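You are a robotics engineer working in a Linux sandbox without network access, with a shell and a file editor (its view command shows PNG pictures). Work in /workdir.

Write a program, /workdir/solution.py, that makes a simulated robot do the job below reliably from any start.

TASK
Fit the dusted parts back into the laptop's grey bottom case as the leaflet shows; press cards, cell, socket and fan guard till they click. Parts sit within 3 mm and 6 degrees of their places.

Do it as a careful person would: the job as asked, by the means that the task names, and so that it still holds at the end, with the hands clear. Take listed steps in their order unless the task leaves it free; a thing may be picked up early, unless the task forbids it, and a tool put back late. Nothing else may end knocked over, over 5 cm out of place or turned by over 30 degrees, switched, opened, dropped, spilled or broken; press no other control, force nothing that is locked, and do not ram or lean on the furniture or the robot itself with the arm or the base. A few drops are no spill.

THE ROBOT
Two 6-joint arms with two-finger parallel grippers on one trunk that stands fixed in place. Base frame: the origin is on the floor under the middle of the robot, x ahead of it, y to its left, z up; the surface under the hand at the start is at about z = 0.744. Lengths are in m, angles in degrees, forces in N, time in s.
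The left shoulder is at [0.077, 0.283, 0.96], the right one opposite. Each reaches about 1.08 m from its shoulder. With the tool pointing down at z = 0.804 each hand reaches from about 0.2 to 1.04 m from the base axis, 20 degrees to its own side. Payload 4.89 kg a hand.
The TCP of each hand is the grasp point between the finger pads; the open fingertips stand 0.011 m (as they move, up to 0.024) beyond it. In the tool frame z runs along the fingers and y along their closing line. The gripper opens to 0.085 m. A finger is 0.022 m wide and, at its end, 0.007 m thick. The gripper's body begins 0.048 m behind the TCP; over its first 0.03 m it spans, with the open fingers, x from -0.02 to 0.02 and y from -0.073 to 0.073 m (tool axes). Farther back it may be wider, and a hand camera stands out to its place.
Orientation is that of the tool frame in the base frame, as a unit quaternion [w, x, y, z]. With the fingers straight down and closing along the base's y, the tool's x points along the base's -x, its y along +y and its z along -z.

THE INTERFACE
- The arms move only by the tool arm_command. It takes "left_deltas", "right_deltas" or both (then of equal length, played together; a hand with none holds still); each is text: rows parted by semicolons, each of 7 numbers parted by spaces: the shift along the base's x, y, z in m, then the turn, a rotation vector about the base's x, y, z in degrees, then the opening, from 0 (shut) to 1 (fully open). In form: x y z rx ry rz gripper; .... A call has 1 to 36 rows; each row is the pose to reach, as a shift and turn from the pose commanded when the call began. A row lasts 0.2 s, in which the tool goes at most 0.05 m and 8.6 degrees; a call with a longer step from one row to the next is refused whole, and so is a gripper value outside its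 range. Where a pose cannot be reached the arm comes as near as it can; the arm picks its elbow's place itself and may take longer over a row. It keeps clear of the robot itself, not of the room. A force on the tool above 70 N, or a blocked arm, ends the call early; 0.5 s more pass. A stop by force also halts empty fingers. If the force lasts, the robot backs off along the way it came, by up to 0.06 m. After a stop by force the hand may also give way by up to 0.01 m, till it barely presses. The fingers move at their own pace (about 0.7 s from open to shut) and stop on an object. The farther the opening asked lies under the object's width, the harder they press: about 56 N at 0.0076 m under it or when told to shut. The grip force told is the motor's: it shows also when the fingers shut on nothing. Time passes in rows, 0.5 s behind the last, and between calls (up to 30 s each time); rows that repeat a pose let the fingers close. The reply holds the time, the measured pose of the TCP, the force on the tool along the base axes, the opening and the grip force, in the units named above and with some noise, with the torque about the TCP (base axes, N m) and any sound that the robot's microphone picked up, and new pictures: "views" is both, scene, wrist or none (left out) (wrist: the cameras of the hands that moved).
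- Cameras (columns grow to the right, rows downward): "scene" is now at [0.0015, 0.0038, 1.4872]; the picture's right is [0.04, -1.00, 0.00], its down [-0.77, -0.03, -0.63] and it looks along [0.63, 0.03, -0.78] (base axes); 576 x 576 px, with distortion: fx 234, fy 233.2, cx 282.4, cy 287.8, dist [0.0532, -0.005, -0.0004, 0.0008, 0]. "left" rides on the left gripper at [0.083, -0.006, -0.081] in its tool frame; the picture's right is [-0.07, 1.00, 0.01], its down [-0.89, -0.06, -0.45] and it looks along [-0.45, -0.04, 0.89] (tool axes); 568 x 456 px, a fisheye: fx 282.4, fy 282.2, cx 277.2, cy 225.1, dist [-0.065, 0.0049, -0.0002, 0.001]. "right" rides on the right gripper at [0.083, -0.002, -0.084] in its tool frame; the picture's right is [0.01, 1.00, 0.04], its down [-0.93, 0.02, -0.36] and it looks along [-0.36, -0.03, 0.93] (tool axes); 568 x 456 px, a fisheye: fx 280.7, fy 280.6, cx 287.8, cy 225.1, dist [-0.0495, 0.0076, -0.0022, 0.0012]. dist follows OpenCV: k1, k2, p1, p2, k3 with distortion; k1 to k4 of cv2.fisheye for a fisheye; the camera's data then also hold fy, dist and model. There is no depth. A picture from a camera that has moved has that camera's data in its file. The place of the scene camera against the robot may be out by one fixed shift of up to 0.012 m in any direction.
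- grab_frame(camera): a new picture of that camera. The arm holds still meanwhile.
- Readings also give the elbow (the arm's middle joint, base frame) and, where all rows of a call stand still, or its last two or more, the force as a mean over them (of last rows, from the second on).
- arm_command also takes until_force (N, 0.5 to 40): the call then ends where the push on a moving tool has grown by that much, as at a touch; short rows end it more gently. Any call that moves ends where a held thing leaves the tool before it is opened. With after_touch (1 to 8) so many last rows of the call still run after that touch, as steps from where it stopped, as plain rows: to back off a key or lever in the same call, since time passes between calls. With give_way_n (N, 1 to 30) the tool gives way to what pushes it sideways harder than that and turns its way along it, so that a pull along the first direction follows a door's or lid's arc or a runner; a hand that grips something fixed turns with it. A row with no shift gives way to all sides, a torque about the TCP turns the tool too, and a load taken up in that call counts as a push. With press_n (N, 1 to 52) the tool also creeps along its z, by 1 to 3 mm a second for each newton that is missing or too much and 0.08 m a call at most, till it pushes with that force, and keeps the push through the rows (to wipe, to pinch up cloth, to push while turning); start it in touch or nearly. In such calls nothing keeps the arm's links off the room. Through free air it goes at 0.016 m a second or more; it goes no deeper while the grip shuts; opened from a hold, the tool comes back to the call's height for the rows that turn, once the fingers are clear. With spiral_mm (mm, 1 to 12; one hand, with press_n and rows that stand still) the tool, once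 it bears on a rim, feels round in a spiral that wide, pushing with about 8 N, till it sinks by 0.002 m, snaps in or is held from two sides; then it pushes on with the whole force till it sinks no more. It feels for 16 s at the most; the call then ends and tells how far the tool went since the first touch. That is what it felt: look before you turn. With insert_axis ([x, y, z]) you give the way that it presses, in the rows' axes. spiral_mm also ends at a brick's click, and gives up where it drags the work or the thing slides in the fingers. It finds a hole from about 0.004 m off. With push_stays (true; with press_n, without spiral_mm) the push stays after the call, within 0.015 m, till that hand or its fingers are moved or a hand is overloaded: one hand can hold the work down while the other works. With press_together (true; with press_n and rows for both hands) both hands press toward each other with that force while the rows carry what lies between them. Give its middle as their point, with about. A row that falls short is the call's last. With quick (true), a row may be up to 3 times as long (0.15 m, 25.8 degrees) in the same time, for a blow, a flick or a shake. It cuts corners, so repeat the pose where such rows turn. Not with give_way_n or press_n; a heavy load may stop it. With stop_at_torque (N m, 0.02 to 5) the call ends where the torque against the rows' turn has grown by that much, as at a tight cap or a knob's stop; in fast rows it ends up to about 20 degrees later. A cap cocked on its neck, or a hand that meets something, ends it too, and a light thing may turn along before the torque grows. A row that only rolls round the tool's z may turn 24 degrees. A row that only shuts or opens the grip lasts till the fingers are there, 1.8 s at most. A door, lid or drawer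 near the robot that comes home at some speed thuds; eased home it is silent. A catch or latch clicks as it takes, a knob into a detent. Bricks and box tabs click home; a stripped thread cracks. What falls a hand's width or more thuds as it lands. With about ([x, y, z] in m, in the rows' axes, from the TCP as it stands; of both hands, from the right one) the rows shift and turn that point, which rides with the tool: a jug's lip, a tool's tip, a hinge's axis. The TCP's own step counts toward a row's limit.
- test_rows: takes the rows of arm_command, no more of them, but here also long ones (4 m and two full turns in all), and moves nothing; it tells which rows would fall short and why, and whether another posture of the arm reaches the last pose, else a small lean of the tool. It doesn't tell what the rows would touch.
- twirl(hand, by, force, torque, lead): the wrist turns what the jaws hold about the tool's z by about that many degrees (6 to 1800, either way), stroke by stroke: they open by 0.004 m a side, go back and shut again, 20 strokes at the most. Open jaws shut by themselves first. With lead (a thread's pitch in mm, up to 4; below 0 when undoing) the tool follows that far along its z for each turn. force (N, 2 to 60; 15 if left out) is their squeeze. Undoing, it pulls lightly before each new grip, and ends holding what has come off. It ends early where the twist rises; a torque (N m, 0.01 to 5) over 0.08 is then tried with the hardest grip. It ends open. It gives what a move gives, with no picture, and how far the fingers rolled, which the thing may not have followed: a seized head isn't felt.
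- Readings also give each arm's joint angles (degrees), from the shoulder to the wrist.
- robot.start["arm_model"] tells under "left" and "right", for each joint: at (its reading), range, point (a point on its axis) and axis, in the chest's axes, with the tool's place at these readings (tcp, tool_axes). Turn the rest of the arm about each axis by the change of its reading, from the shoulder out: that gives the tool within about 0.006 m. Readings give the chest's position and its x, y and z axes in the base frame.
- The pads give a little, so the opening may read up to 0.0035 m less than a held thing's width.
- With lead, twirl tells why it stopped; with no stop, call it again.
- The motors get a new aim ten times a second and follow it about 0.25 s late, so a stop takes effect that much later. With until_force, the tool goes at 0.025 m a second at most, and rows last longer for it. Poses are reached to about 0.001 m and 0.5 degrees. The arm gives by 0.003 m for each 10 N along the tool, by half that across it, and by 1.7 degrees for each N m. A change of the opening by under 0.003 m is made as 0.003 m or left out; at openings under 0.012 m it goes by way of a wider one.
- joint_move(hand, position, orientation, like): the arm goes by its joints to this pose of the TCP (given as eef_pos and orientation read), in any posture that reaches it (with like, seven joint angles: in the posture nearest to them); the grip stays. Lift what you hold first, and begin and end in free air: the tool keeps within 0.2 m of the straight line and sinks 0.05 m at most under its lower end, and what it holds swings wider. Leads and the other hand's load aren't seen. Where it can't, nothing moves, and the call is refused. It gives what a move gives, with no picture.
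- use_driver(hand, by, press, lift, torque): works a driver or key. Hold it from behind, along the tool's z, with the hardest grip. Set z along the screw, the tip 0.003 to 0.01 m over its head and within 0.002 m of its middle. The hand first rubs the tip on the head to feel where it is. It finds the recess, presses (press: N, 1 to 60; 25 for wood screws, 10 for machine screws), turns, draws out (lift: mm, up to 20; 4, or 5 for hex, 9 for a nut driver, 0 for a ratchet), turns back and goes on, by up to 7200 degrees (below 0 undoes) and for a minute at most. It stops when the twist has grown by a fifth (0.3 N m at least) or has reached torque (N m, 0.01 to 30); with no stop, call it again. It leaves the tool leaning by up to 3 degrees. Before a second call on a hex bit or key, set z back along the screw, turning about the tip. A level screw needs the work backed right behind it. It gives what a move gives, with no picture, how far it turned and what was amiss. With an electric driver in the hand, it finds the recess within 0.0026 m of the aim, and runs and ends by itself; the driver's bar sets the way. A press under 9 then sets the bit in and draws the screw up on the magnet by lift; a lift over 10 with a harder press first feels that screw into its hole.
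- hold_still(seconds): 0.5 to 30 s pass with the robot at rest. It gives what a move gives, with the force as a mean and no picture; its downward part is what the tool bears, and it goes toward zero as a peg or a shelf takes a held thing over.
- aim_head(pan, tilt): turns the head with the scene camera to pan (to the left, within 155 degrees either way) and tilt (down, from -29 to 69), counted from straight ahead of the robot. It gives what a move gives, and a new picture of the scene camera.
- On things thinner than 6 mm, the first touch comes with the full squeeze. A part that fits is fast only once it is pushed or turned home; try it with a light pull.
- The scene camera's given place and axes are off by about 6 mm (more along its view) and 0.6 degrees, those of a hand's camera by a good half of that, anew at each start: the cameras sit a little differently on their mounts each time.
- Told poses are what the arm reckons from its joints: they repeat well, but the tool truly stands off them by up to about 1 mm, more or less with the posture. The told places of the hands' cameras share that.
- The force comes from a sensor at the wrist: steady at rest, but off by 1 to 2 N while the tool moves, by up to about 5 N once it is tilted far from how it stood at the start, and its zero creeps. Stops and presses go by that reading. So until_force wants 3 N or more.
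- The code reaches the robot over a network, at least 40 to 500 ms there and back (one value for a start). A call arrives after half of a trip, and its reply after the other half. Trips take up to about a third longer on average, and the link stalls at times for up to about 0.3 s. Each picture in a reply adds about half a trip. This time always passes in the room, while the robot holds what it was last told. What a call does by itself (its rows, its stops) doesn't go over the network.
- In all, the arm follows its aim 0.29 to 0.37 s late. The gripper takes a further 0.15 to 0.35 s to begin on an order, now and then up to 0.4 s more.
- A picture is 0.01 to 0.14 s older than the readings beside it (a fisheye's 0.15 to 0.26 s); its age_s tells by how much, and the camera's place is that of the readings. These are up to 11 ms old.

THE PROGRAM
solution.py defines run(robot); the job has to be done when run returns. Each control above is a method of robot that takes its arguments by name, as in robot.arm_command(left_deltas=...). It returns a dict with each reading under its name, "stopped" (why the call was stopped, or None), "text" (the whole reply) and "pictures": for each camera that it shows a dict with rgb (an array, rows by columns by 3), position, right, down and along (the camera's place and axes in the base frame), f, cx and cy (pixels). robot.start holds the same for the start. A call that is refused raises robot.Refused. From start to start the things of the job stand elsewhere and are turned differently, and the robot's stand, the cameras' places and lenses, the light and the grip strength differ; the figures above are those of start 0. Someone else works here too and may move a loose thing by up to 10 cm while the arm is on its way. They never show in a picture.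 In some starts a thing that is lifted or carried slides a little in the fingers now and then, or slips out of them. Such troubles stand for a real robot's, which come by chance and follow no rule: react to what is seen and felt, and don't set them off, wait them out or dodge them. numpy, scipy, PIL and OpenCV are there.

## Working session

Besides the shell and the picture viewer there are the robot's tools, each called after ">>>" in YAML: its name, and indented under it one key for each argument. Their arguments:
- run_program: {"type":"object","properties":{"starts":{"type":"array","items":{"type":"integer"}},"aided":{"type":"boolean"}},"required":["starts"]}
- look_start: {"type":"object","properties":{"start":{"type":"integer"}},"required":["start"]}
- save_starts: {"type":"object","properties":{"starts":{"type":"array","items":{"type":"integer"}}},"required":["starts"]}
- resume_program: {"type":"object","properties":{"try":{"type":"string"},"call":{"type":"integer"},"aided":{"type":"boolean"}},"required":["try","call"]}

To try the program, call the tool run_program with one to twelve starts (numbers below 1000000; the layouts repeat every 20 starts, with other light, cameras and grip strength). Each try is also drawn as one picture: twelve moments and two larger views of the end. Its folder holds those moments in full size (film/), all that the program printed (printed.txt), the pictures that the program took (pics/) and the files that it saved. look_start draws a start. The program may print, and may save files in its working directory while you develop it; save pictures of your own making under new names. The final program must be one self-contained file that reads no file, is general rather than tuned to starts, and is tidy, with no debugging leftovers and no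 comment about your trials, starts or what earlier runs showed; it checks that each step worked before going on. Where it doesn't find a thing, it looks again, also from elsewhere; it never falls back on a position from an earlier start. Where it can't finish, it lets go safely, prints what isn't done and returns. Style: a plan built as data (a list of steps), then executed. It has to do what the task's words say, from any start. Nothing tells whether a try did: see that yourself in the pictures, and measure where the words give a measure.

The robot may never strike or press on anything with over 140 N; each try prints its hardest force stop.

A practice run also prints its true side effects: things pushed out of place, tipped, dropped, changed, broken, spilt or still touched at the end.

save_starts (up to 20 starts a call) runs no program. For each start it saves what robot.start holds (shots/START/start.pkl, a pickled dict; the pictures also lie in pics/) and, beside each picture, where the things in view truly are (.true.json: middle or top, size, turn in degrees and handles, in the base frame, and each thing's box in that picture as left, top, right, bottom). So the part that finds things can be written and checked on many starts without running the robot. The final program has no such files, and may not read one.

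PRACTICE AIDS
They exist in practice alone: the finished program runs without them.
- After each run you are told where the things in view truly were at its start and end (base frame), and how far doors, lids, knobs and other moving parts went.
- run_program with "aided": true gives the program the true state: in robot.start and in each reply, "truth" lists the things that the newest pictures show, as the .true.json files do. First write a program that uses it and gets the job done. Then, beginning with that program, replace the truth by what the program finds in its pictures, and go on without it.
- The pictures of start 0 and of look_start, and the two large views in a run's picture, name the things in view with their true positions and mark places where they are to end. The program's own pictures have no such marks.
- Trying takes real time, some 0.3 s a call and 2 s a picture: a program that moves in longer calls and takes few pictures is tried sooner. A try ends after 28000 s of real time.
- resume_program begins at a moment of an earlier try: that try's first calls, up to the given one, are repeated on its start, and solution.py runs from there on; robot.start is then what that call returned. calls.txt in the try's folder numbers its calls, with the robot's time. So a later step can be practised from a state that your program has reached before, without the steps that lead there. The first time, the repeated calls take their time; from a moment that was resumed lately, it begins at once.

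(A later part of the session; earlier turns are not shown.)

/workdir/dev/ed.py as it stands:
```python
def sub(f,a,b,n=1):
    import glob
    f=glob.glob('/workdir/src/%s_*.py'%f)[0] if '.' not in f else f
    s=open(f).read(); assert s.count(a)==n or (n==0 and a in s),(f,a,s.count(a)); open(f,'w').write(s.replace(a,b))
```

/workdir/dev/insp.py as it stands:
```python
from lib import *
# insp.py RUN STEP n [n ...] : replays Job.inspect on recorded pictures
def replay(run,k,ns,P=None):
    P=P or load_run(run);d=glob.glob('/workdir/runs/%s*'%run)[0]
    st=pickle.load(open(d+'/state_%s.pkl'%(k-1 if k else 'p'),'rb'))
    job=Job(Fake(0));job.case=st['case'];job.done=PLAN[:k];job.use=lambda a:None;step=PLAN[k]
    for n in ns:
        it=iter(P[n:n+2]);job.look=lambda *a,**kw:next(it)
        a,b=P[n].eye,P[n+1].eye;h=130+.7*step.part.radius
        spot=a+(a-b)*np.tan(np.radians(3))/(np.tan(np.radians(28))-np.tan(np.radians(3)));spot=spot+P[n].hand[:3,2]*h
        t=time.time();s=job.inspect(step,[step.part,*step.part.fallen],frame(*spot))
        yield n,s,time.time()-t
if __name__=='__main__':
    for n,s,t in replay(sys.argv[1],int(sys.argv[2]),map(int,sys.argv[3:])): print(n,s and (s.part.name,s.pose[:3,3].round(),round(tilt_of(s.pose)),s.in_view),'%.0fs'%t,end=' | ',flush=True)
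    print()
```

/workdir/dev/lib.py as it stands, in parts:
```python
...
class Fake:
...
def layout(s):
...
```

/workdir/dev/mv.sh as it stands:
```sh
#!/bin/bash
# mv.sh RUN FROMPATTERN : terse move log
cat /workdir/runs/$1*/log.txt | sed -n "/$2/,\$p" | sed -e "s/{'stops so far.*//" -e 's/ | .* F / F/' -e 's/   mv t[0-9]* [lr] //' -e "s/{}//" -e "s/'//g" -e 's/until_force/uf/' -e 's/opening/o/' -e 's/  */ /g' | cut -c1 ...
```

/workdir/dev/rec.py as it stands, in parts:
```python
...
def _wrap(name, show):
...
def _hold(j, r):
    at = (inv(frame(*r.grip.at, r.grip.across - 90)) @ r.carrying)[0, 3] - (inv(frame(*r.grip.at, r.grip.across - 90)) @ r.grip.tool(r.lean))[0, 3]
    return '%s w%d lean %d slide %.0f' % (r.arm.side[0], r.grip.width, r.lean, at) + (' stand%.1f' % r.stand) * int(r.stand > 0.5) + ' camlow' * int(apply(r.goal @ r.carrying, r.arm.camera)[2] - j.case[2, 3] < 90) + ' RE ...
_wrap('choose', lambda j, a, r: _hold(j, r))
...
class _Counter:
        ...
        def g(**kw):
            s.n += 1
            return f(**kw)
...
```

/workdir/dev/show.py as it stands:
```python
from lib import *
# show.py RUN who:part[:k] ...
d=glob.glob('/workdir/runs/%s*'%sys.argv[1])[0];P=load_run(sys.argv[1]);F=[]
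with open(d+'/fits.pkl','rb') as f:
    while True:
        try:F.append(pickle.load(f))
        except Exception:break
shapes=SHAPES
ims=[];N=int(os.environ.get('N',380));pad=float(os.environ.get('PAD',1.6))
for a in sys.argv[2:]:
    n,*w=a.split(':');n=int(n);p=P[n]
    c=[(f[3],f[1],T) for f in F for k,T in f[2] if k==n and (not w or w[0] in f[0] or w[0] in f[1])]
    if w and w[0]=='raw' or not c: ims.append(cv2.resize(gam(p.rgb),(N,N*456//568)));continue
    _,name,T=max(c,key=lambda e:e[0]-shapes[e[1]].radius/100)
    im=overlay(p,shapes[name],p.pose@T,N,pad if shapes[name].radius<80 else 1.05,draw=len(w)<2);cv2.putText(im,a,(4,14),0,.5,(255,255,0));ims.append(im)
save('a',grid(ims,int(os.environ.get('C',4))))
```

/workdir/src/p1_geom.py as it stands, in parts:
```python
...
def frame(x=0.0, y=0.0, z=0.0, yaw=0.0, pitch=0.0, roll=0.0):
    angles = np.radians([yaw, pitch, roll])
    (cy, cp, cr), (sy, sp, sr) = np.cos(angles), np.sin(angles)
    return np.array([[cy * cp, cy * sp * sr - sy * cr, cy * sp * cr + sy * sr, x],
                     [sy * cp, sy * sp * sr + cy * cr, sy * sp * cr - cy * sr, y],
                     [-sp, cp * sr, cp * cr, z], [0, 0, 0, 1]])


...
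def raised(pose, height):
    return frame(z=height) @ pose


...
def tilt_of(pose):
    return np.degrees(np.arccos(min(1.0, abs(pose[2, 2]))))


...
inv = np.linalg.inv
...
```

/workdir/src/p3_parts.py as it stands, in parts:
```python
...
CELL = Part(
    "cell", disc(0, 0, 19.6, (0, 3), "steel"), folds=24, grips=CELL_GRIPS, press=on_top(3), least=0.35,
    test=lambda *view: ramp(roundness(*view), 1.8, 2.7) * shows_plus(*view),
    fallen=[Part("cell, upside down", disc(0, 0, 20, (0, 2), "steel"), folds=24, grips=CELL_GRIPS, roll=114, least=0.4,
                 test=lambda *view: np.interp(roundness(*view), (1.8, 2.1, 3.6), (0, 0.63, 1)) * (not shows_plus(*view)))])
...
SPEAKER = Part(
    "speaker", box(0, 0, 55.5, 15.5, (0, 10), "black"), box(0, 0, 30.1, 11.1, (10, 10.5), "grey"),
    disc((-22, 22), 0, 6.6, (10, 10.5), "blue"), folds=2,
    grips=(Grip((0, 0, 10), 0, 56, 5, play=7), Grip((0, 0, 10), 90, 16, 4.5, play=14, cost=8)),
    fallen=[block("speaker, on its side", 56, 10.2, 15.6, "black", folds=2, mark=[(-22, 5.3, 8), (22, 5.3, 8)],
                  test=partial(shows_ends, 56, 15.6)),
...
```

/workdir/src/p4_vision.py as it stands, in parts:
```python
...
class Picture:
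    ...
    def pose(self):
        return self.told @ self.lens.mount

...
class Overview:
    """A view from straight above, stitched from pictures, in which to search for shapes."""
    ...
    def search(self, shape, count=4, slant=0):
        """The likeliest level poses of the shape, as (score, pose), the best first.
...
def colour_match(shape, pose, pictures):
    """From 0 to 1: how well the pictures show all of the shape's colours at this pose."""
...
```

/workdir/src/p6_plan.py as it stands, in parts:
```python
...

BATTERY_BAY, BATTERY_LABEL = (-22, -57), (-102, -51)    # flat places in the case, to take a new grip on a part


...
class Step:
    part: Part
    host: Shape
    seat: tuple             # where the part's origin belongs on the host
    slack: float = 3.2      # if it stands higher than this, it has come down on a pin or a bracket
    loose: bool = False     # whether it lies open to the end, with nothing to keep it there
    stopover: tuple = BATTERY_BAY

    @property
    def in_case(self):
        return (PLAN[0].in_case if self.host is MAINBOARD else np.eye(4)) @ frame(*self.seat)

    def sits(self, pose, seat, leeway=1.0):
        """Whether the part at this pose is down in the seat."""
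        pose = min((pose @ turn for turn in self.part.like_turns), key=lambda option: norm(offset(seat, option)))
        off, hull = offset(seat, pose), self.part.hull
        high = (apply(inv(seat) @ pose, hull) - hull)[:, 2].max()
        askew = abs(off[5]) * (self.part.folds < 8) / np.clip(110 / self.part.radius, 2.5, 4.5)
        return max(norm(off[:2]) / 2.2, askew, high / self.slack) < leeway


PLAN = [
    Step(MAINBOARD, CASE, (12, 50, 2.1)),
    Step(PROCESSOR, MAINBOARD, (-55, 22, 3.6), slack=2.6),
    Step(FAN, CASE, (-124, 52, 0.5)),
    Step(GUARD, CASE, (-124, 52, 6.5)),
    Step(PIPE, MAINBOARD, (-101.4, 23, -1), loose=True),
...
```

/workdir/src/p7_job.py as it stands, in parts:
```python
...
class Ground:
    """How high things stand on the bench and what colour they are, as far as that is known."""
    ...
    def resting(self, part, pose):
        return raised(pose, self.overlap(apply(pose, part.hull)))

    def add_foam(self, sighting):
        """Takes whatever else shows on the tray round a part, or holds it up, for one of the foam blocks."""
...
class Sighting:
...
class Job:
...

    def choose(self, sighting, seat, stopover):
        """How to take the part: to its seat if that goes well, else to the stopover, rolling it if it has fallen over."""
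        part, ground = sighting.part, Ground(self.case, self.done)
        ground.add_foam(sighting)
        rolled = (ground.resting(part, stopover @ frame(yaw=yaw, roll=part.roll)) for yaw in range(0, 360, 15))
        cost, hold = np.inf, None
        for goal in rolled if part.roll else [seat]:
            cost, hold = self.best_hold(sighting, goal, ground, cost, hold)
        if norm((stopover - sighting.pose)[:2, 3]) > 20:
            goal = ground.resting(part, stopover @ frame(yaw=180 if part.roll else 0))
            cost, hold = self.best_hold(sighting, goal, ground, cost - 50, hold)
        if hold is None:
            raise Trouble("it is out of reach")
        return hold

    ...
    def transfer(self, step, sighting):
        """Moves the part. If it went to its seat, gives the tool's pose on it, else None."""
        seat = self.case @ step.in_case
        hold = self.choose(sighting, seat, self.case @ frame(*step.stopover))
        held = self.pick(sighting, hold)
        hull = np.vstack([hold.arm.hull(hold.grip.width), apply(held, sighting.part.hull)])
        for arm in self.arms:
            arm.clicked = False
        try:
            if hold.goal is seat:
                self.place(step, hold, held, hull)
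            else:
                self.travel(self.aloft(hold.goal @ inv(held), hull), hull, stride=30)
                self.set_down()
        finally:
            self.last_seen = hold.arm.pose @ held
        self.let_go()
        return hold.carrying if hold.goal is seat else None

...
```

View /workdir/v/a.png

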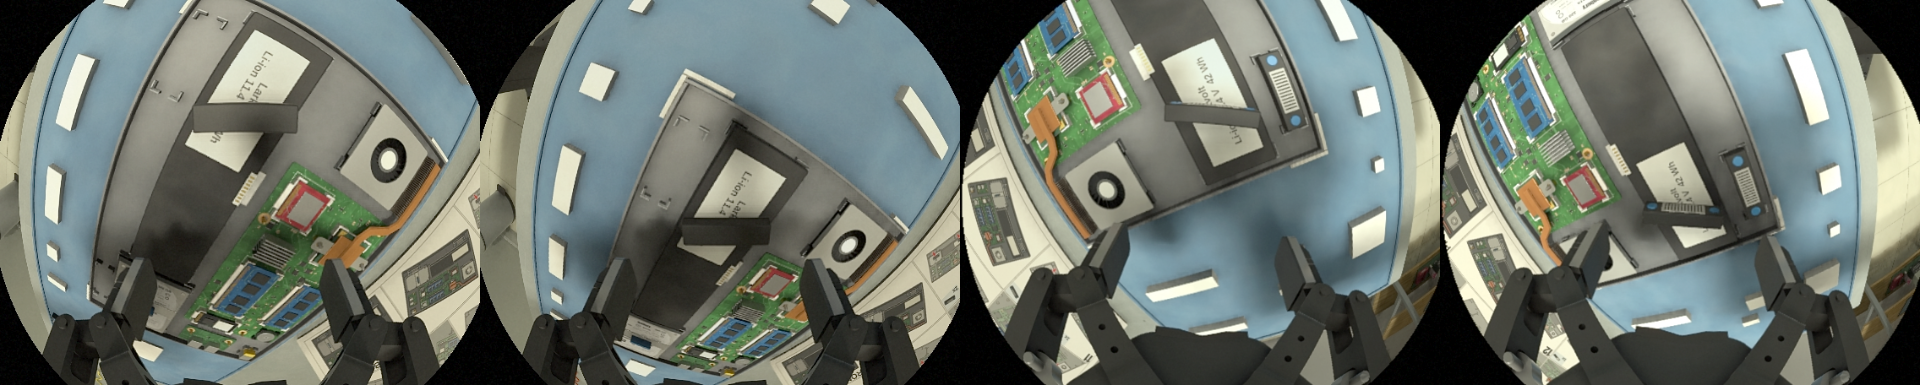

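```bash
cd /workdir/dev; cat lib.py | head -70; for r in 044_start117; do grep -E "measure .* pics \[(226|294)," ../runs/$r/log.txt | cut -c1-130; done; grep -E "measure .* pics \[(238)," ../runs/044_start126/log.txt | cut -c1-130; grep FIND_CASE ../runs/044_start117/log.txt ../runs/044_start126/log.txt
```

```text
import re,glob,pickle,json,os,time,sys
for _f in sorted(glob.glob('/workdir/src/p*.py')): exec(compile(open(_f).read(),_f,'exec'))
from vt import save,grid,gam
np.set_printoptions(precision=2,suppress=True,linewidth=200)
def cal4():
    out=[];L={s:Lens() for s in('left','right')}
    for k,p in enumerate(pickle.load(open('/workdir/dev/cal4.pkl','rb'))):
        T=np.eye(4);T[:3,:3]=p['R'];T[:3,3]=p['p']*1000
        q=Picture(p,L[p['side']],[(gripper_shape(85),T)]);q.side=p['side'];q.k=k;q.tool=T;out.append(q)
    return out
def overlay(pic,shape,pose,n=420,pad=1.15,centre=None,rad=None,draw=True):
    c=apply(pose,[0,0,shape.height/2] if centre is None else centre);d=unit(c-pic.eye);u=unit(np.cross(pic.pose[:3,1],d));v=np.cross(d,u);r=(rad or shape.radius)*pad
    t=np.linspace(-r,r,n);X=c+t[None,:,None]*u+t[:,None,None]*v
    uv=np.float32(pic.project(X));im=gam(cv2.remap(pic.rgb,uv[...,0],uv[...,1],cv2.INTER_CUBIC))
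    among=np.flatnonzero(pic.shows(apply(pose,shape.edge_points)))
    if len(among) and draw:
        among,_,ch=shape.edges_seen(apply(inv(pose),pic.eye),among)
        def pr(P):
            q=apply(pose,P)-pic.eye;q=q/(q@d)[:,None]*norm(c-pic.eye)+pic.eye-c
            return np.int32((np.c_[q@u,q@v]+r)/(2*r)*(n-1)*16)
        for a,b,s in zip(pr(shape.edge_points[among]-shape.edge_ways[among]*.3),pr(shape.edge_points[among]+shape.edge_ways[among]*.3),norm(ch)>55):
            cv2.line(im,tuple(a),tuple(b),(255,0,255) if s else (255,0,0),1,cv2.LINE_AA,4)
    return im
def near(P,pose,shape,d=170,n=99):
    c=apply(pose,[0,0,shape.height])
    return sorted([p for p in P if norm(p.eye-c)<d and p.shows(apply(pose,shape.edge_points)).mean()>(0.6 if shape.radius<50 else 0.15)],key=lambda p:norm(p.eye-c))[:n]
def dims(shape,pose,pics,reach=3,maxd=180,only=None):
    "per solid: outward shift of each side, z of top and bottom"
    rows=[]
    for p in pics:
        pl,st,an,am=edge_candidates(p,shape,pose,reach,())
        k=norm(apply(pose,shape.edge_points[am])-p.eye)<maxd
        rows.append((pl[k],st[k],an[k],am[k]))
    pl,st,an,am=[np.concatenate(c) for c in zip(*rows)]
    for n,s in enumerate(shape.solids):
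        k=shape.edge_solid[am]==n
        if k.sum()<5 or (only and n not in only): continue
        w=shape.edge_ways[am[k]];o=np.c_[w[:,1],-w[:,0]];A=an[k];top=abs(shape.edge_points[am[k],2]-s.top)<1e-6
        out=(A[:,:2]*o).sum(1);isx=abs(o[:,0])>.7
        J=np.c_[A[:,0],A[:,1],out*isx/2,out*~isx/2,A[:,2]*~top,A[:,2]*top];x=np.zeros(6)
        for sp in np.geomspace(reach/2,.5,12):
            b=st[k]*np.exp(-.5*((pl[k]-(J@x)[:,None])/sp)**2);b0=b.max(1);b/=b.sum(1,keepdims=True)+.4
            x=np.linalg.solve((J.T*b.sum(1))@J+np.eye(6)*.3,J.T@(b*pl[k]).sum(1))
        c=s.outline.mean(0);sz=np.ptp(s.outline,axis=0) if len(s.outline)<5 else np.full(2,2*norm((s.outline[0]+s.outline[1])/2-c))
        print('  %2d %-6s %s c %7.2f %7.2f  size %6.2f %6.2f  z %5.2f %5.2f | d'%(n,s.colour,'box ' if len(s.outline)<5 else 'disc',*(np.r_[c,sz,s.bottom,s.top]+x)),x,'n',k.sum(),'ag %.2f/%.2f'%(b0[top].mean(),b0[~top].mean() if (~top).any() else 0))
S4=dict(MAINBOARD=(855,288,766,135),PROCESSOR=(607,157,762,91),PIPE=(711,331,754,-88),FAN=(674,400,754,-163),BATTERY=(886,-295,754,88),DISK=(773,-268,758,96),SPEAKER=(668,-192,754,91),PORTS=(781,-358,762,100),GUARD=(625,292,761,-81),MEMORY=(611,77,762,101),WIRELESS=(620,-102,762,-107),FLASH=(619,-165,762,90),CELL=(610,215,762,0),SOCKET=(634,-248,754,134),CASE=(788.1,21.9,759,-88.3))
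def load_run(name,own=False):
    d=glob.glob('/workdir/runs/%s*'%name)[0];out=[];L={}
    with open(d+'/pics.pkl','rb') as f:
        while True:
            try: r=pickle.load(f)
            except Exception: break
            p=Picture.__new__(Picture);p.__dict__.update(r);p.rgb=cv2.imdecode(r['png'],1);p.png=None;p.fisheye=True;p.n=len(out)
            p.lens=L.setdefault(p.side,Lens());p.lens.mount=r['mount'];p.lens.gain=r['gain'];p.hand=p.tool;p.riders=[(gripper_shape(p.width),np.eye(4))];out.append(p)
    return out
def mosaic(Q,pose,z,x0,x1,y0,y1,res=0.2,sig=35,gain=200):
    from mv import ticks
    xs=np.arange(x0,x1-1e-6,res)+res/2;ys=(np.arange(y0,y1-1e-6,res)+res/2)[::-1]
    X=apply(pose,np.dstack(np.broadcast_arrays(xs,ys[:,None],z)).reshape(-1,3)).reshape(len(ys),len(xs),3)
    acc=0;W=0
    for p in Q:
        c=X[5::10,5::10];m=cv2.resize(np.float32(p.shows(c.reshape(-1,3)).reshape(c.shape[:2])),X.shape[1::-1])>.99
        if not m.any(): continue
        w=m*np.exp(-(norm(X[...,:2]-p.eye[:2])/sig)**2)+1e-30
        im=np.log(np.float32(sample(p.rgb,p.project(X)))+10);im-=cv2.resize(cv2.GaussianBlur(cv2.resize(im.mean(2),None,fx=.1,fy=.1),(0,0),1/res),X.shape[1::-1])[...,None]
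        acc=acc+im*w[...,None];W=W+w
    return ticks(np.clip(128+gain*acc/W[...,None],0,255).astype(np.uint8),res,((x0+x1)/2,(y0+y1)/2),step=10 if res>.15 else 5)
TN={'dusted mainboard':'MAINBOARD','laptop processor':'PROCESSOR','copper heat pipe':'PIPE','laptop fan':'FAN','laptop battery':'BATTERY','laptop disk':'DISK','laptop speaker':'SPEAKER','port board':'PORTS','steel fan guard':'GUARD','laptop memory card':'MEMORY','wireless card':'WIRELESS','flash card':'FLASH','clock cell':'CELL','charging socket':'SOCKET'}
class Fake:
    def __init__(s,k): s.start=pickle.load(open(f'/workdir/shots/{k}/start.pkl','rb'))
  measure speaker pics [226, 227] at [723.1 146.8 751.8] yaw -1.3 tilt 0.0 e 0.26 c 0.51
  measure speaker pics [226, 227] at [716.6 129.9 756.1] yaw 89.1 tilt 16.2 e 0.29 c 0.44
  measure speaker pics [226, 227] at [850.3 120.  754.7] yaw 87.2 tilt 8.8 e 0.32 c 0.43
  measure speaker, on its side pics [226, 227] at [757.5 140.5 748.9] yaw 177.7 tilt 23.2 e 0.58 c 0.98
  measure speaker, on its side pics [226, 227] at [780.1 139.9 748.7] yaw 0.4 tilt 23.9 e 0.63 c 0.97
  measure speaker, on its side pics [226, 227] at [803.6  35.6 744.5] yaw -91.1 tilt 11.1 e 0.54 c 1.00
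  measure speaker, upside down pics [226, 227] at [774.2  79.5 757.6] yaw -151.4 tilt 3.2 e 0.50 c 0.93
  measure speaker, upside down pics [226, 227] at [764.6  74.6 757.2] yaw 28.4 tilt 1.3 e 0.41 c 0.93
  measure speaker, upside down pics [226, 227] at [787.6 144.6 743.8] yaw 179.1 tilt 18.5 e 0.46 c 0.95
  measure speaker pics [226, 227] at [724.9 146.7 753.7] yaw -0.9 tilt 40.8 e 0.39 c 0.42
  measure speaker pics [226, 227] at [717.7 127.  758.3] yaw 88.4 tilt 25.1 e 0.32 c 0.43
  measure speaker pics [226, 227] at [850.6 118.8 760. ] yaw 90.7 tilt 33.5 e 0.32 c 0.40
  measure speaker, on its side pics [226, 227] at [756.6 140.7 743. ] yaw 178.5 tilt 51.1 e 0.66 c 0.90
  measure speaker, on its side pics [226, 227] at [784.6 140.1 743.1] yaw -1.4 tilt 51.2 e 0.65 c 0.90
  measure speaker, on its side pics [226, 227] at [801.7  42.9 758.1] yaw -60.2 tilt 44.2 e 0.64 c 0.12
  measure speaker, upside down pics [226, 227] at [774.6  78.  759.1] yaw -151.5 tilt 12.9 e 0.52 c 0.93
  measure speaker, upside down pics [226, 227] at [766.5  73.4 759.2] yaw 28.4 tilt 13.7 e 0.42 c 0.92
  measure speaker, upside down pics [226, 227] at [784.7 138.1 757.7] yaw 178.1 tilt 43.6 e 0.61 c 0.92
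  measure speaker pics [294, 295] at [736.4 100.9 754.8] yaw 88.2 tilt 11.1 e 0.36 c 0.46
  measure speaker pics [294, 295] at [734.8 120.4 757.4] yaw 88.9 tilt 0.0 e 0.27 c 0.45
  measure speaker pics [294, 295] at [736.   86.  754.6] yaw 88.5 tilt 11.1 e 0.33 c 0.41
  measure speaker, on its side pics [294, 295] at [711.8 125.  749. ] yaw -91.3 tilt 0.0 e 0.51 c 0.94
  measure speaker, on its side pics [294, 295] at [774.   91.6 748.7] yaw -30.6 tilt 12.8 e 0.45 c 0.97
  measure speaker, on its side pics [294, 295] at [711.4 100.7 749.5] yaw -91.3 tilt 0.0 e 0.57 c 0.92
  measure speaker, upside down pics [294, 295] at [768.8 136.4 760. ] yaw 178.9 tilt 0.1 e 0.60 c 0.92
  measure speaker, upside down pics [294, 295] at [755.2 136.3 760.4] yaw 179.4 tilt 0.1 e 0.52 c 0.90
  measure speaker, upside down pics [294, 295] at [732.9 141.8 754.3] yaw 178.7 tilt 0.0 e 0.46 c 0.94
  measure speaker pics [294, 295] at [736.5 100.9 754.9] yaw 88.3 tilt 11.3 e 0.37 c 0.46
  measure speaker pics [294, 295] at [736.8 121.7 754.8] yaw 87.9 tilt 10.5 e 0.27 c 0.47
  measure speaker pics [294, 295] at [736.   85.9 754.6] yaw 88.6 tilt 11.2 e 0.33 c 0.41
  measure speaker, on its side pics [294, 295] at [710.5 132.7 735.3] yaw -91.7 tilt 39.2 e 0.67 c 0.76
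  measure speaker, on its side pics [294, 295] at [776.   92.  746.7] yaw -35.1 tilt 13.2 e 0.47 c 0.96
  measure speaker, on its side pics [294, 295] at [717.5 100.1 752.8] yaw -89.7 tilt 26.2 e 0.69 c 0.97
  measure speaker, upside down pics [294, 295] at [768.1 134.3 766.9] yaw 177.1 tilt 46.0 e 0.73 c 0.97
  measure speaker, upside down pics [294, 295] at [752.5 139.9 754.9] yaw 174.8 tilt 44.7 e 0.65 c 0.97
  measure speaker, upside down pics [294, 295] at [732.8 143.1 753.7] yaw 176.4 tilt 34.6 e 0.56 c 0.96
  measure speaker pics [238, 239] at [738.3 103.3 741.5] yaw 96.7 tilt 0.0 e 0.28 c 0.44
  measure speaker pics [238, 239] at [803.2  76.6 742.6] yaw -26.0 tilt 22.7 e 0.33 c 0.64
  measure speaker pics [238, 239] at [749.9 117.3 750.9] yaw 2.3 tilt 0.0 e 0.21 c 0.43
  measure speaker, on its side pics [238, 239] at [755.7 123.3 741.5] yaw -173.9 tilt 11.5 e 0.47 c 0.98
  measure speaker, on its side pics [238, 239] at [859.6 130.  743.7] yaw -171.5 tilt 27.1 e 0.73 c 0.96
  measure speaker, on its side pics [238, 239] at [813.  124.3 743.6] yaw -175.0 tilt 28.1 e 0.66 c 0.97
  measure speaker, upside down pics [238, 239] at [807.1 122.3 750.7] yaw -174.6 tilt 2.9 e 0.54 c 0.96
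  measure speaker, upside down pics [238, 239] at [775.8 119.1 749.7] yaw -172.7 tilt 0.0 e 0.54 c 0.96
  measure speaker, upside down pics [238, 239] at [755.4 119.9 747.4] yaw 178.2 tilt 4.5 e 0.34 c 0.92
  measure speaker pics [238, 239] at [736.5 101.  740.7] yaw 96.6 tilt 12.5 e 0.29 c 0.45
  measure speaker pics [238, 239] at [801.5  75.8 745.3] yaw -23.4 tilt 31.0 e 0.38 c 0.67
  measure speaker pics [238, 239] at [743.1 126.2 733.3] yaw 1.6 tilt 28.1 e 0.27 c 0.44
  measure speaker, on its side pics [238, 239] at [752.  130.  731.3] yaw -173.9 tilt 15.3 e 0.56 c 0.88
  measure speaker, on its side pics [238, 239] at [852.9 131.7 741.7] yaw -172.2 tilt 51.1 e 0.78 c 0.92
  measure speaker, on its side pics [238, 239] at [811.1 126.7 741.5] yaw -175.1 tilt 51.8 e 0.73 c 0.91
  measure speaker, upside down pics [238, 239] at [805.4 125.2 746.1] yaw -173.7 tilt 43.3 e 0.63 c 0.97
  measure speaker, upside down pics [238, 239] at [779.3 119.4 749.9] yaw -172.8 tilt 0.0 e 0.56 c 0.96
  measure speaker, upside down pics [238, 239] at [752.4 123.2 736.2] yaw -173.2 tilt 10.3 e 0.47 c 0.93
../runs/044_start117/log.txt: FIND_CASE floor 756.99 mount -1.88 -1.96 7.25 -0.11 0.03 -0.35
../runs/044_start117/log.txt: FIND_CASE floor 757.09 mount -2.51 1.30 -4.82 0.02 0.05 0.09
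../runs/044_start126/log.txt: FIND_CASE floor 746.49 mount 2.07 1.07 -3.82 -0.15 0.09 -0.22
../runs/044_start126/log.txt: FIND_CASE floor 746.39 mount 0.86 2.05 -8.10 -0.13 0.18 0.01
```

```bash
cd /workdir/dev; cat > e1.py <<'E'
from ed import sub
sub('p7','''        overview = Overview(pictures, frame(*spot), 2 * size + 130, np.clip(size / 35, 0.8, 2))
        ground, best, sighting = Ground(self.case, self.done), 0.0, None
        for steep, count, slant in [(False, 3, 0), (True, 3, 0)] + [(True, 6, 45)] * (step.part is CELL):
            if best > 0.1:
                break
''','''        ground, best, sighting = Ground(self.case, self.done), 0.0, None
        for height, steep, count, slant in SEARCHES[:None if step.part is CELL else -1]:
            if best > 0.1:
                break
            overview = Overview(pictures, raised(frame(*spot), height), 2 * size + 130, np.clip(size / 35, 0.8, 2))
''')
sub('p7','''FEELERS = ''','''SEARCHES = [(0, False, 3, 0), (17, False, 3, 0), (0, True, 3, 0), (0, True, 6, 45)]
FEELERS = ''')
E
python e1.py; cat > t41.py <<'E'
from insp import *
import lib
_m=lib.measure
def m(face,rough,pictures,steep=False):
    r=_m(face,rough,pictures,steep);s=r[1]*np.sqrt(colour_match(face,r[0],pictures))
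    if s>.5 and r[0][2,3]>float(os.environ.get('Z',0)): print('  ',face.name,r[0][:3,3].round(),'tilt %.0f s %.2f test %.2f'%(tilt_of(r[0]),s,face.test(r[0],pictures)))
    return r
lib.measure=m
for n,s,t in replay(sys.argv[1],int(sys.argv[2]),map(int,sys.argv[3:])): print(n,s and (s.part.name,s.pose[:3,3].round(),round(tilt_of(s.pose)),s.in_view),'%.0fs'%t)
E
(Z=764 python t41.py 044_start117 14 226 & Z=764 python t41.py 044_start117 15 294 & Z=753 python t41.py 044_start126 14 238 & wait)
```

```text
   speaker, on its side [801.  83. 758.] tilt 12 s 0.54 test 0.00
238 None 11s
   speaker, on its side [773.  97. 769.] tilt 11 s 0.58 test 0.00
   speaker, on its side [773.  97. 769.] tilt 10 s 0.58 test 0.00
294 None 11s
   speaker, upside down [771.  81. 769.] tilt 0 s 0.52 test 0.00
226 None 11s
```

```bash
cd /workdir/dev; cat t17.py; echo ------; cat t15.py
```

```text
from lib import *
exec('def _hold'+open('rec.py').read().split('def _hold')[1].split('_wrap(')[0])
Ground.add_foam=lambda s,x:None
for s in map(int,sys.argv[1:]):
    job=Job(Fake(s));job.case,things=layout(s);job.done=PLAN[:1]
    for part,roll in ((MEMORY,108),(CELL,108),(WIRELESS,108),(SOCKET,90),(SPEAKER,90)):
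        p=copy.copy(part);p.roll=roll;p.folds=max(p.folds,2) if roll>90 else 1;t0=time.time()
        try:
            h=job.choose(Sighting(p,job.case@frame(*BATTERY_BAY,0,180),None),None,job.case@frame(*BATTERY_BAY));T=raised(h.goal@h.carrying,h.stand)
            print(s,part.name,_hold(job,h),(inv(job.case)@T)[:3,2],'wrist %.0f bend %.0f'%(h.arm.posture(T).wrist_height-job.case[2,3],h.arm.posture(T).bend),'%.1fs'%(time.time()-t0))
        except Trouble: print(s,part.name,'NONE')
------
from lib import *
exec('def _hold'+open('rec.py').read().split('def _hold')[1].split('_wrap(')[0])
Ground.add_foam=lambda s,x:None
for s in map(int,sys.argv[1:]) if sys.argv[1:] else range(20):
    job=Job(Fake(s));job.case,things=layout(s);o=[];t0=time.time()
    for step in PLAN:
        k=next((k for k,t in enumerate(things) if t[0] is step.part),None)
        if k is not None:
            pose=things.pop(k)[1]
            if step.part is GUARD: pose=raised(pose,-0)
            try: h=job.choose(Sighting(step.part,pose,None),job.case@step.in_case,job.case@frame(*step.stopover));job.arm=h.arm;h.arm.pose=h.goal@h.carrying;d=_hold(job,h).replace(' lean 0','').replace(' slide 0','').replace(' slide -0','').replace('lean ','L').replace('slide ','S').replace(' ','')
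            except Trouble as t: d='NONE'
            o.append(step.part.name[:3]+':'+d)
        job.done.append(step)
    print(s,'%.0fs'%(time.time()-t0),' '.join(o))
```

```bash
cd /workdir/dev; cat > e1.py <<'E'
from ed import sub
sub('p7','''    def choose(self, sighting, seat, stopover):
        """How to take the part: to its seat if that goes well, else to the stopover, rolling it if it has fallen over."""
        part, ground = sighting.part, Ground(self.case, self.done)
        ground.add_foam(sighting)
        rolled = (ground.resting(part, stopover @ frame(yaw=yaw, roll=part.roll)) for yaw in range(0, 360, 15))
''','''    def choose(self, sighting, seat, stopover):
        """How to take the part: to its seat if that goes well, else to the stopover, rolling it if it has fallen over."""
        part, ground = sighting.part, Ground(self.case, self.done)
        ground.add_foam(sighting)
        yaws, stopover = stopover.yaws, self.case @ frame(stopover.x, stopover.y)
        rolled = (ground.resting(part, stopover @ frame(yaw=yaw, roll=part.roll)) for yaw in yaws)
''')
sub('p7','self.choose(sighting, seat, self.case @ frame(*step.stopover))','self.choose(sighting, seat, step.stopover)')
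sub('p6','''BATTERY_BAY, BATTERY_LABEL = (-22, -57), (-102, -51)    # flat places in the case, to take a new grip on a part
''','''Stopover = namedtuple("Stopover", "x y yaws")       # a flat place in the case, to take a new grip on a part
BATTERY_BAY = Stopover(-22, -57, range(0, 360, 15))
BATTERY_LABEL = Stopover(-102, -51, (0, -18, 18, 180, 162, 198))
''')
sub('p6','stopover: tuple = BATTERY_BAY','stopover: Stopover = BATTERY_BAY')
sub('/workdir/dev/rec.py','frame(*s) - r.goal','frame(*s[:2]) - r.goal')
sub('/workdir/dev/t15.py','job.case@frame(*step.stopover)','step.stopover')
sub('/workdir/dev/t17.py','job.case@frame(*BATTERY_BAY,0,180),None),None,job.case@frame(*BATTERY_BAY))','job.case@frame(*BATTERY_BAY[:2],0,180),None),None,BATTERY_BAY)')
E
python e1.py; cat > t42.py <<'E'
from lib import *
exec('def _hold'+open('rec.py').read().split('def _hold')[1].split('_wrap(')[0])
Ground.add_foam=lambda s,x:None
for s in map(int,sys.argv[1:]):
    job=Job(Fake(s));job.case,things=layout(s);job.done=PLAN[:15];rng=np.random.default_rng(s);o=[]
    for k in range(8):
        p=SPEAKER.fallen[k%2]
        pose=frame(rng.uniform(-350,350),rng.uniform(-190,-140),-4.5,rng.uniform(0,360)) if k<4 else frame(-102,-51,12.2,(0,180,162,18)[k-4])
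        if k>=4: p=SPEAKER.fallen[0]
        try:
            h=job.choose(Sighting(p,job.case@pose,None),None,BATTERY_LABEL);g=inv(job.case)@h.goal
            o.append(_hold(job,h).replace(' RELAY','').replace('lean ','L').replace(' slide ','S')+(' NOROLL' if abs(g[2,2])>.9 else ''))
        except Trouble: o.append('NONE')
    print(s,' | '.join(o))
E
(for s in 0 1 2 3 5 6 12 17; do python t42.py $s & done; wait)
```

```text
12 l w10 L0S0 NOROLL | l w15 L0S0 NOROLL | l w56 L0S0 NOROLL | l w56 L0S0 NOROLL | l w56 L36S-7 stand1.6 | l w56 L36S-7 stand1.6 | l w56 L36S-7 stand1.6 | l w56 L36S-7 stand1.6
1 l w10 L0S0 NOROLL | r w56 L0S0 NOROLL | l w56 L0S0 NOROLL | l w56 L0S0 NOROLL | l w56 L36S-7 stand1.6 | l w56 L36S-7 stand1.6 | l w56 L36S-7 stand1.6 | l w56 L36S-7 stand1.6
0 l w10 L0S0 NOROLL | l w56 L0S0 NOROLL | l w56 L0S0 NOROLL | r w56 L0S0 NOROLL | l w56 L36S-7 stand1.6 | l w56 L36S-7 stand1.6 | l w56 L36S-7 stand1.6 | l w56 L36S-7 stand1.6
2 l w10 L0S0 NOROLL | l w15 L0S0 NOROLL | l w10 L0S0 NOROLL | l w15 L0S0 NOROLL | NONE | l w56 L36S-7 stand1.6 | l w56 L36S-7 stand1.6 | l w56 L36S4 stand12.1
6 l w10 L0S0 NOROLL | l w15 L0S0 NOROLL | l w10 L0S0 NOROLL | l w15 L0S0 NOROLL | NONE | l w56 L36S-7 stand1.6 | l w56 L36S-7 stand1.6 | l w56 L36S4 stand12.1
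17 l w56 L0S0 NOROLL | l w15 L0S0 NOROLL | l w10 L0S0 NOROLL | l w15 L0S0 NOROLL | NONE | l w56 L36S-7 stand1.6 | l w56 L36S-7 stand1.6 | l w56 L36S-4 stand5.1
3 l w10 L0S0 NOROLL | l w56 L0S0 NOROLL | l w10 L0S0 NOROLL | l w56 L0S0 NOROLL | NONE | l w56 L36S-7 stand1.6 | l w56 L36S-7 stand1.6 | NONE
5 r w56 L0S0 NOROLL | l w15 L0S0 NOROLL | l w10 L0S0 NOROLL | r w15 L0S0 NOROLL | NONE | l w56 L36S-7 stand1.6 | l w56 L36S-7 stand1.6 | NONE
```

```bash
cd /workdir/dev; cat > t43.py <<'E'
import re,glob,numpy as np,collections
S=collections.defaultdict(list)
for d in sorted(glob.glob('/workdir/runs/039*')+glob.glob('/workdir/runs/044*')):
    L=open(d+'/log.txt').read().split('\n');name=None
    F=lambda l:np.array(re.search(r'F \[(.*?)\]',l).group(1).split(),float)
    for i,l in enumerate(L):
        if 'CHOOSE' in l: w=float(re.search(r' w(\d+)',l).group(1))
        if l.startswith('  fit pick'): name=l[11:].split(' pics')[0];k=i+1
        if "'until_force': 15" in l and ' mv ' in L[k]:
            S[name.split(',')[0],w].append((F(l)[2]-F(L[k])[2],float(re.search(r' w (\S+)',L[i-1]).group(1))-w,np.hypot(*(F(l)-F(L[k]))[:2]),int(d.split('start')[1])))
for k,v in sorted(S.items()):
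    v=np.array(v);print(k,len(v),'dF',np.percentile(v[:,0],(0,5,50,95,100)).round(1),'dw',np.percentile(v[:,1],(0,5,50,95,100)).round(1),'side',v[:,2].max().round(1),[int(x) for x in v[abs(v[:,0]-np.median(v[:,0]))>.8,3]])
E
python t43.py
```

```text
('battery', 54.0) 44 dF [-5.5 -4.9 -3.3 -1.5 -1.4] dw [-0.2 -0.1  0.   0.4  0.5] side 1.2 [100, 103, 104, 105, 108, 108, 109, 111, 112, 112, 112, 112, 112, 112, 112, 112, 113, 113, 114, 114, 116, 116, 117, 117, 117, 118, 118, 119, 119, 125, 125, 127, 128, 128]
('cell', 20.0) 41 dF [-1.4 -1.1 -0.6  0.   4.4] dw [-0.9 -0.5 -0.4  0.1  0.2] side 1.6 [104, 112]
('disk', 4.0) 34 dF [-3.2 -2.8 -1.8 -1.1 -0.7] dw [-0.2 -0.2  0.   0.1  0.1] side 1.3 [106, 111, 114, 114, 119, 127]
('fan', 54.0) 36 dF [-2.  -1.5 -1.   0.   0.4] dw [-0.2 -0.2  0.   0.1  0.1] side 1.6 [112, 116, 116, 117, 125, 127]
('fan guard', 58.0) 36 dF [-1.4 -1.3 -0.8 -0.1  0. ] dw [0.  0.  0.  0.1 0.1] side 1.1 []
('flash card', 22.0) 36 dF [-1.7 -1.3 -0.7  0.2  0.5] dw [-0.5 -0.2  0.   0.1  0.1] side 1.4 [100, 104, 109, 115, 116]
('flash card', 42.0) 10 dF [-1.6 -1.3 -0.6  0.1  0.1] dw [-1.1 -0.7  0.   0.2  0.2] side 1.1 [113]
('heat pipe', 14.0) 35 dF [-2.4 -1.7 -1.1 -0.5 -0.4] dw [-0.1 -0.1  0.   0.1  0.1] side 1.5 [109]
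('heat pipe', 62.0) 4 dF [-1.5 -1.5 -0.9 -0.5 -0.5] dw [-0.1 -0.1 -0.1  0.   0. ] side 0.4 []
('mainboard', 18.0) 1 dF [-2.4 -2.4 -2.4 -2.4 -2.4] dw [-0.2 -0.2 -0.2 -0.2 -0.2] side 0.6 []
('mainboard', 26.0) 37 dF [-4.  -3.4 -1.9 -1.  -0.5] dw [-0.1 -0.1  0.   0.1  0.1] side 1.3 [103, 104, 106, 112, 116, 118, 119, 125, 126, 126, 128]
('memory card', 30.0) 42 dF [-1.6 -1.  -0.7 -0.1  0.3] dw [-0.5 -0.1  0.   0.1  0.1] side 1.0 [106, 109, 126]
('memory card', 68.0) 33 dF [-3.4 -1.7 -0.9 -0.   0.4] dw [-0.5 -0.5 -0.4 -0.3  0.6] side 1.3 [100, 115, 115, 116]
('port board', 17.0) 3 dF [-0.9 -0.9 -0.7 -0.6 -0.6] dw [-0.4 -0.4 -0.2  0.2  0.2] side 0.8 []
('port board', 36.0) 31 dF [-1.6 -1.3 -0.7  0.   0.1] dw [-0.1 -0.1  0.   0.   0.1] side 1.3 [114]
('processor', 35.0) 36 dF [-1.6 -1.3 -0.7 -0.1  0.4] dw [-0.3 -0.3 -0.2 -0.1 -0.1] side 1.0 [104, 117]
('socket', 12.0) 1 dF [0.1 0.1 0.1 0.1 0.1] dw [-0.1 -0.1 -0.1 -0.1 -0.1] side 0.5 []
('socket', 14.0) 6 dF [-1.1 -1.  -0.4  0.   0.1] dw [-0.1 -0.1  0.   0.   0. ] side 1.0 []
('socket', 18.0) 38 dF [-1.4 -1.2 -0.6  0.   0.3] dw [-0.2 -0.2  0.   0.1  0.2] side 1.0 [117]
('speaker', 16.0) 3 dF [-1.1 -1.1 -1.1 -0.6 -0.6] dw [-0.1 -0.1  0.   0.1  0.1] side 0.8 []
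('speaker', 56.0) 70 dF [-1.8 -1.3 -0.7  0.   0.3] dw [-0.1 -0.1  0.   0.2  0.3] side 1.2 [117, 119]
('wireless card', 27.0) 1 dF [-0.8 -0.8 -0.8 -0.8 -0.8] dw [-0.3 -0.3 -0.3 -0.3 -0.3] side 0.3 []
('wireless card', 30.0) 33 dF [-1.3 -1.2 -0.4  0.1  0.8] dw [-0.1 -0.1  0.   0.1  0.1] side 1.0 [106, 116, 126, 128]
```

```bash
cd /workdir/dev; python lg.py 044_start112 battery cell | cut -c1-2500
```

```text
== 044_start112 14 fitted 2858 s
cell : see#147 84/36 @[-199 -172 3] l w20 lean 8 stand4.2 **DROPPED** see#151 77/74 @cell, upside down at [-190 -156 -4] tilt 4 l w20 lean 4 stand2.7 RELAY pick#153(0.1 0.3 -1.2) b2.0 b35.7 see#155 80/78 @cell, upside down at [-22 -56 1] tilt 4 l w20 lean 40 stand20.3 RELAY b2.0 **the fingers missed it** see#159 83/81 @cell, upside down at [-20 -55 1] tilt 3 l w20 lean 40 stand20.3 RELAY b2.4 **the fingers missed it** see#163 57/53 @cell, upside down at [-15 -50 -1] l w20 lean 36 stand33.0 RELAY pick#165(1.4 0.2 2.1) b2.0 ! the force on the tool passe **it didn't come up** see#167 56/54 @cell, upside down at [-10 -49 -1] l w20 lean 36 stand33.0 RELAY pick#169(-0.6 0.8 1.4) b2.2 **the fingers missed it** see#171 57/53 @cell, upside down at [-12 -41 -0] l w20 lean 36 stand33.0 RELAY b3.0 **the fingers missed it** see#175 56/52 @cell, upside down at [-14 -39 -2] l w20 lean 36 stand33.0 RELAY pick#177(-1.2 -0.4 2.2) b2.2 **the fingers missed it** see#179 52/51 @cell, upside down at [-16 -39 -2] l w20 lean 36 stand33.0 RELAY pick#181(-1.2 -0.8 2.5) b2.1 **it didn't come up** see#183 60/57 @cell, upside down at [-18 -37 -1] l w20 lean -24 stand3.1 RELAY pick#185(0.2 -0.6 -0.1)s44 **it has been moved** t=1487 FAILED
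battery : see#255 81/29 @[284 74 -5] r w54 **DROPPED** see#259 76/26 @[-27 -24 11] tilt 7 r w54 v3.2 v3.2 chec#267(-0.1 0.2 2.4) **it doesn't sit right** see#269 71/26 @[-53 -49 3] tilt 1 r w54 v3.2 v3.3 v4.8 v3.2 v3.1 chec#277(0.8 -0.4 2.5) **it doesn't sit right** see#279 75/23 @[-53 -49 3] tilt 1 r w54 v3.4 v3.6 v3.3 v3.4 v4.1 v3.2 v3.1 chec#287(0.3 -0.4 2.6) **it doesn't sit right** see#289 73/26 @[-53 -49 3] tilt 1 r w54 v3.5 v3.2 chec#297(0.6 0.4 2.5) **it doesn't sit right** see#299 68/27 @[-53 -49 2] tilt 1 r w54 v3.1 chec#305(0.7 -0.0 2.5) **it doesn't sit right** see#307 72/26 @[-53 -49 3] tilt 1 r w54 v3.5 seat#313(1.4 -0.2 0.0)s59 v3.1 seat#315(-1.6 0.2 0.1) chec#315(0.9 0.4 2.6) **it doesn't sit right** see#317 76/25 @[-53 -49 3] tilt 1 r w54 v3.0 chec#323(0.2 0.1 2.5) **it doesn't sit right** see#325 72/25 @[-53 -49 3] tilt 1 r w54 v3.2 v3.2 chec#333(0.2 0.1 2.5) **it doesn't sit right** see#335 74/26 @[-53 -49 3] tilt 1 r w54 v3.0 chec#341(0.7 -0.1 2.4) **it doesn't sit right** t=2613 FAILED
```

```bash
cd /workdir/dev; ./mv.sh 044_start112 "pics \[157" | grep -v measure | head -42; N=300 C=6 PAD=2.5 python show.py 044_start112 155 156 157 158 163 164 165 166 167 168 169 170
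```

```text
 fit pick cell, upside down pics [157, 158] moved -0.03 -0.03 -0.29 1.97 -2.04 -0.03 score 0.75 n 96
 z 782.7 err 0.04 0.00 -0.84 F[ 0.1 -0.2 0.5] w 26.5 g 0 
{uf: 4} z 771.5 err 0.26 0.00 1.96 F[ 0.5 -1.4 1.1] w 26.5 g 0 STOP 
{o: 13} z 774.8 err 0.20 0.40 3.30 F[ 0.8 -0.5 0.8] w 14.1 g 0 stopped in row 1 (left hand): the held thing left the too
 TROUBLE attempt the fingers missed it
{o: 18.1} z 774.9 err -0.10 -0.10 0.10 F[ 1. -0.3 0.5] w 18.1 g 0 
 z 792.4 err -0.30 0.00 -0.50 F[ 0.8 -0.5 -0.1] w 18.1 g 0 
 FIND cell, upside down at [-20. -55. 1.] tilt 3
 CHOOSE l w20 lean 40 slide 0 stand20.3 RELAY
 fit pick cell, upside down pics [161, 162] moved -0.22 -0.20 -0.28 1.98 -1.29 0.10 score 0.79 n 96
 z 784.1 err -0.06 0.44 0.70 F[ 0.2 -0.7 0.9] w 25.6 g 0 
{uf: 4} z 771.8 err -0.37 -0.22 2.39 F[ 0.2 -1.4 1.9] w 25.6 g 0 STOP 
{o: 13} z 772.7 err 0.00 0.50 0.90 F[-0.3 -1. 3.5] w 12.8 g 1 
 TROUBLE attempt the fingers missed it
{o: 16.8} z 771.9 err -0.40 0.10 -0.80 F[-0.8 -0.1 2.3] w 16.8 g 0 
 z 789.3 err -0.10 -0.30 -0.60 F[-0.4 -1.2 0.2] w 16.8 g 0 
 FIND cell, upside down at [-15. -50. -1.] tilt 0
 CHOOSE l w20 lean 36 slide 0 stand33.0 RELAY
 fit pick cell, upside down pics [165, 166] moved 1.39 0.23 2.12 0.02 0.16 0.05 score 0.79 n 96
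 z 784.2 err 0.14 0.09 0.32 F[ 0.1 -1.1 1.2] w 25.6 g 0 
{uf: 4} z 771.9 err 0.33 -0.08 2.02 F[ 0.1 -0.9 2.1] w 25.6 g 0 STOP 
{o: 13} z 772.2 err -0.10 0.00 0.30 F[ 0. -1.1 3.7] w 19.5 g 31 
{uf: 15} z 775.1 err -0.30 -0.50 -12.10 F[-1.5 -0.9 5.6] w 11.1 g 0 stopped in row 2 (left hand): the force on the tool 
 TROUBLE attempt it didnt come up
{o: 15.1} z 775.1 err -0.10 0.30 0.00 F[-0.4 -0.5 4.8] w 14.1 g 0 
 z 792.2 err 0.30 0.10 -0.90 F[-0.3 -1.2 1. ] w 14.1 g 0 
 FIND cell, upside down at [-10. -49. -1.] tilt 0
 CHOOSE l w20 lean 36 slide 0 stand33.0 RELAY
 fit pick cell, upside down pics [169, 170] moved -0.63 0.83 1.42 -0.05 0.18 0.18 score 0.78 n 96
 z 783.6 err 0.09 -0.14 -0.11 F[-0.3 -0.7 1.7] w 26.0 g 0 
{uf: 4} z 771.9 err 0.12 -0.30 2.19 F[ 0.3 -1. 1.9] w 26.5 g 0 STOP 
{o: 13} z 772.3 err -0.10 -0.10 0.40 F[-0.4 -1.4 2.2] w 13.2 g 0 
 TROUBLE attempt the fingers missed it
{o: 17.2} z 772.3 err -0.10 0.00 0.00 F[ 0. -1. 1.3] w 17.2 g 0 
 z 789.3 err 0.10 0.20 -1.00 F[ 0.2 -1.4 0.7] w 17.2 g 0 
 FIND cell, upside down at [-12. -41. -0.] tilt 0
 CHOOSE l w20 lean 36 slide 0 stand33.0 RELAY
 fit pick cell, upside down pics [173, 174] moved 0.45 0.43 0.51 -0.52 -0.07 0.05 score 0.78 n 96
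 z 782.5 err 0.06 -0.25 -0.52 F[ 0.3 -0.8 1.2] w 26.5 g 0 
{uf: 4} z 772.0 err -0.02 -0.34 2.98 F[ 0.3 -0.6 2. ] w 26.5 g 0 STOP 
{o: 13} z 774.8 err -0.30 -0.80 2.80 F[-0.9 -2.7 7.3] w 12.0 g 2 
 TROUBLE attempt the fingers missed it
```

View /workdir/v/a.png

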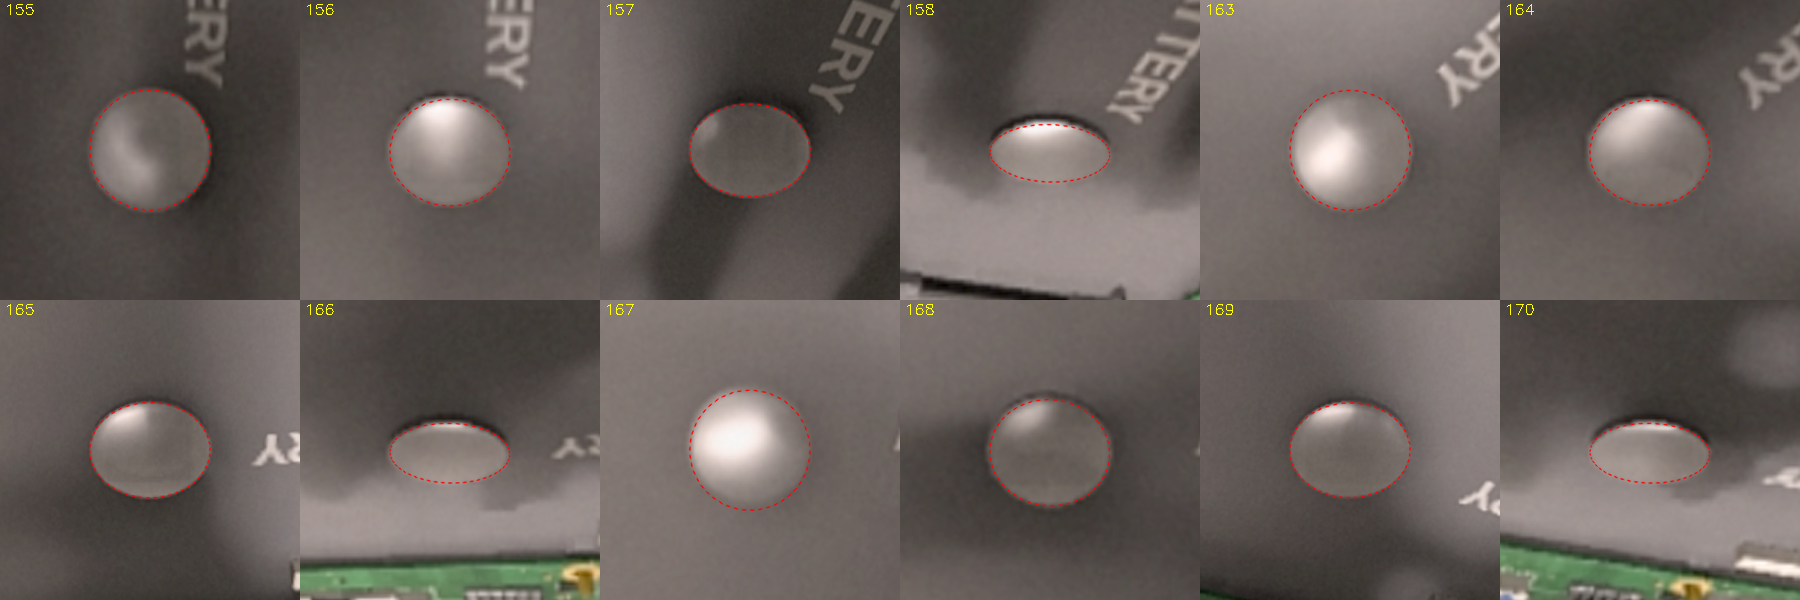

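```bash
cd /workdir/dev; for r in 03 04; do python lg.py $r cell 2>/dev/null | grep -B1 "upside" | grep -v "^--" | sed -e 's/see#[0-9]* [0-9/]* //g' -e 's/pick#[^)]*)//g' -e 's/@cell, upside down at/\n   UD/g' -e 's/RELAY//g' | cut -c1-150; done | grep -E "==|UD" | head -90
```

```text
== 042_start63 0 fitted 908 s
   UD [-146 -120 -3] tilt 68 r w20 lean 60 stand6.1  b8.7 **the fingers missed it** ..15 more.. t=1217 FAILED
== 044_start112 14 fitted 2858 s
   UD [-190 -156 -4] tilt 4 l w20 lean 4 stand2.7   b2.0 b35.7 
   UD [-22 -56 1] tilt 4 l w20 lean 40 stand20.3  b2.0 **the fingers missed it** 
   UD [-20 -55 1] tilt 3 l w20 lean 40 stand20.3  b2.4 **the fingers missed it** 
   UD [-15 -50 -1] l w20 lean 36 stand33.0   b2.0 ! the force on the tool passe **it didn't come up** 
   UD [-10 -49 -1] l w20 lean 36 stand33.0   b2.2 **the fingers missed it** 
   UD [-12 -41 -0] l w20 lean 36 stand33.0  b3.0 **the fingers missed it** 
   UD [-14 -39 -2] l w20 lean 36 stand33.0   b2.2 **the fingers missed it** 
   UD [-16 -39 -2] l w20 lean 36 stand33.0   b2.1 **it didn't come up** 
   UD [-18 -37 -1] l w20 lean -24 stand3.1  s44 **it has been moved** t=1487 FAILED
== 044_start115 6 fitted 2091 s
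   UD [-26 169 4] tilt 16 l w20 lean -32 stand3.1  b10.7 **blocked** 
   UD [-26 169 4] tilt 17 l w20 lean 28 stand3.1  s46 b16.3 **blocked** 
   UD [-25 170 -3] l w20 lean -16 stand3.1  b17.0 **blocked** 
   UD [-25 171 4] tilt 21 l w20 lean -24 stand3.1  s24 **it has been moved** 
   UD [-25 170 6] tilt 15 l w20 lean -36 stand3.1  b8.9 **blocked** 
   UD [-25 169 5] tilt 15 r w20 lean 36 stand3.1  s33 **it has been moved** t=1762 FAILED
```

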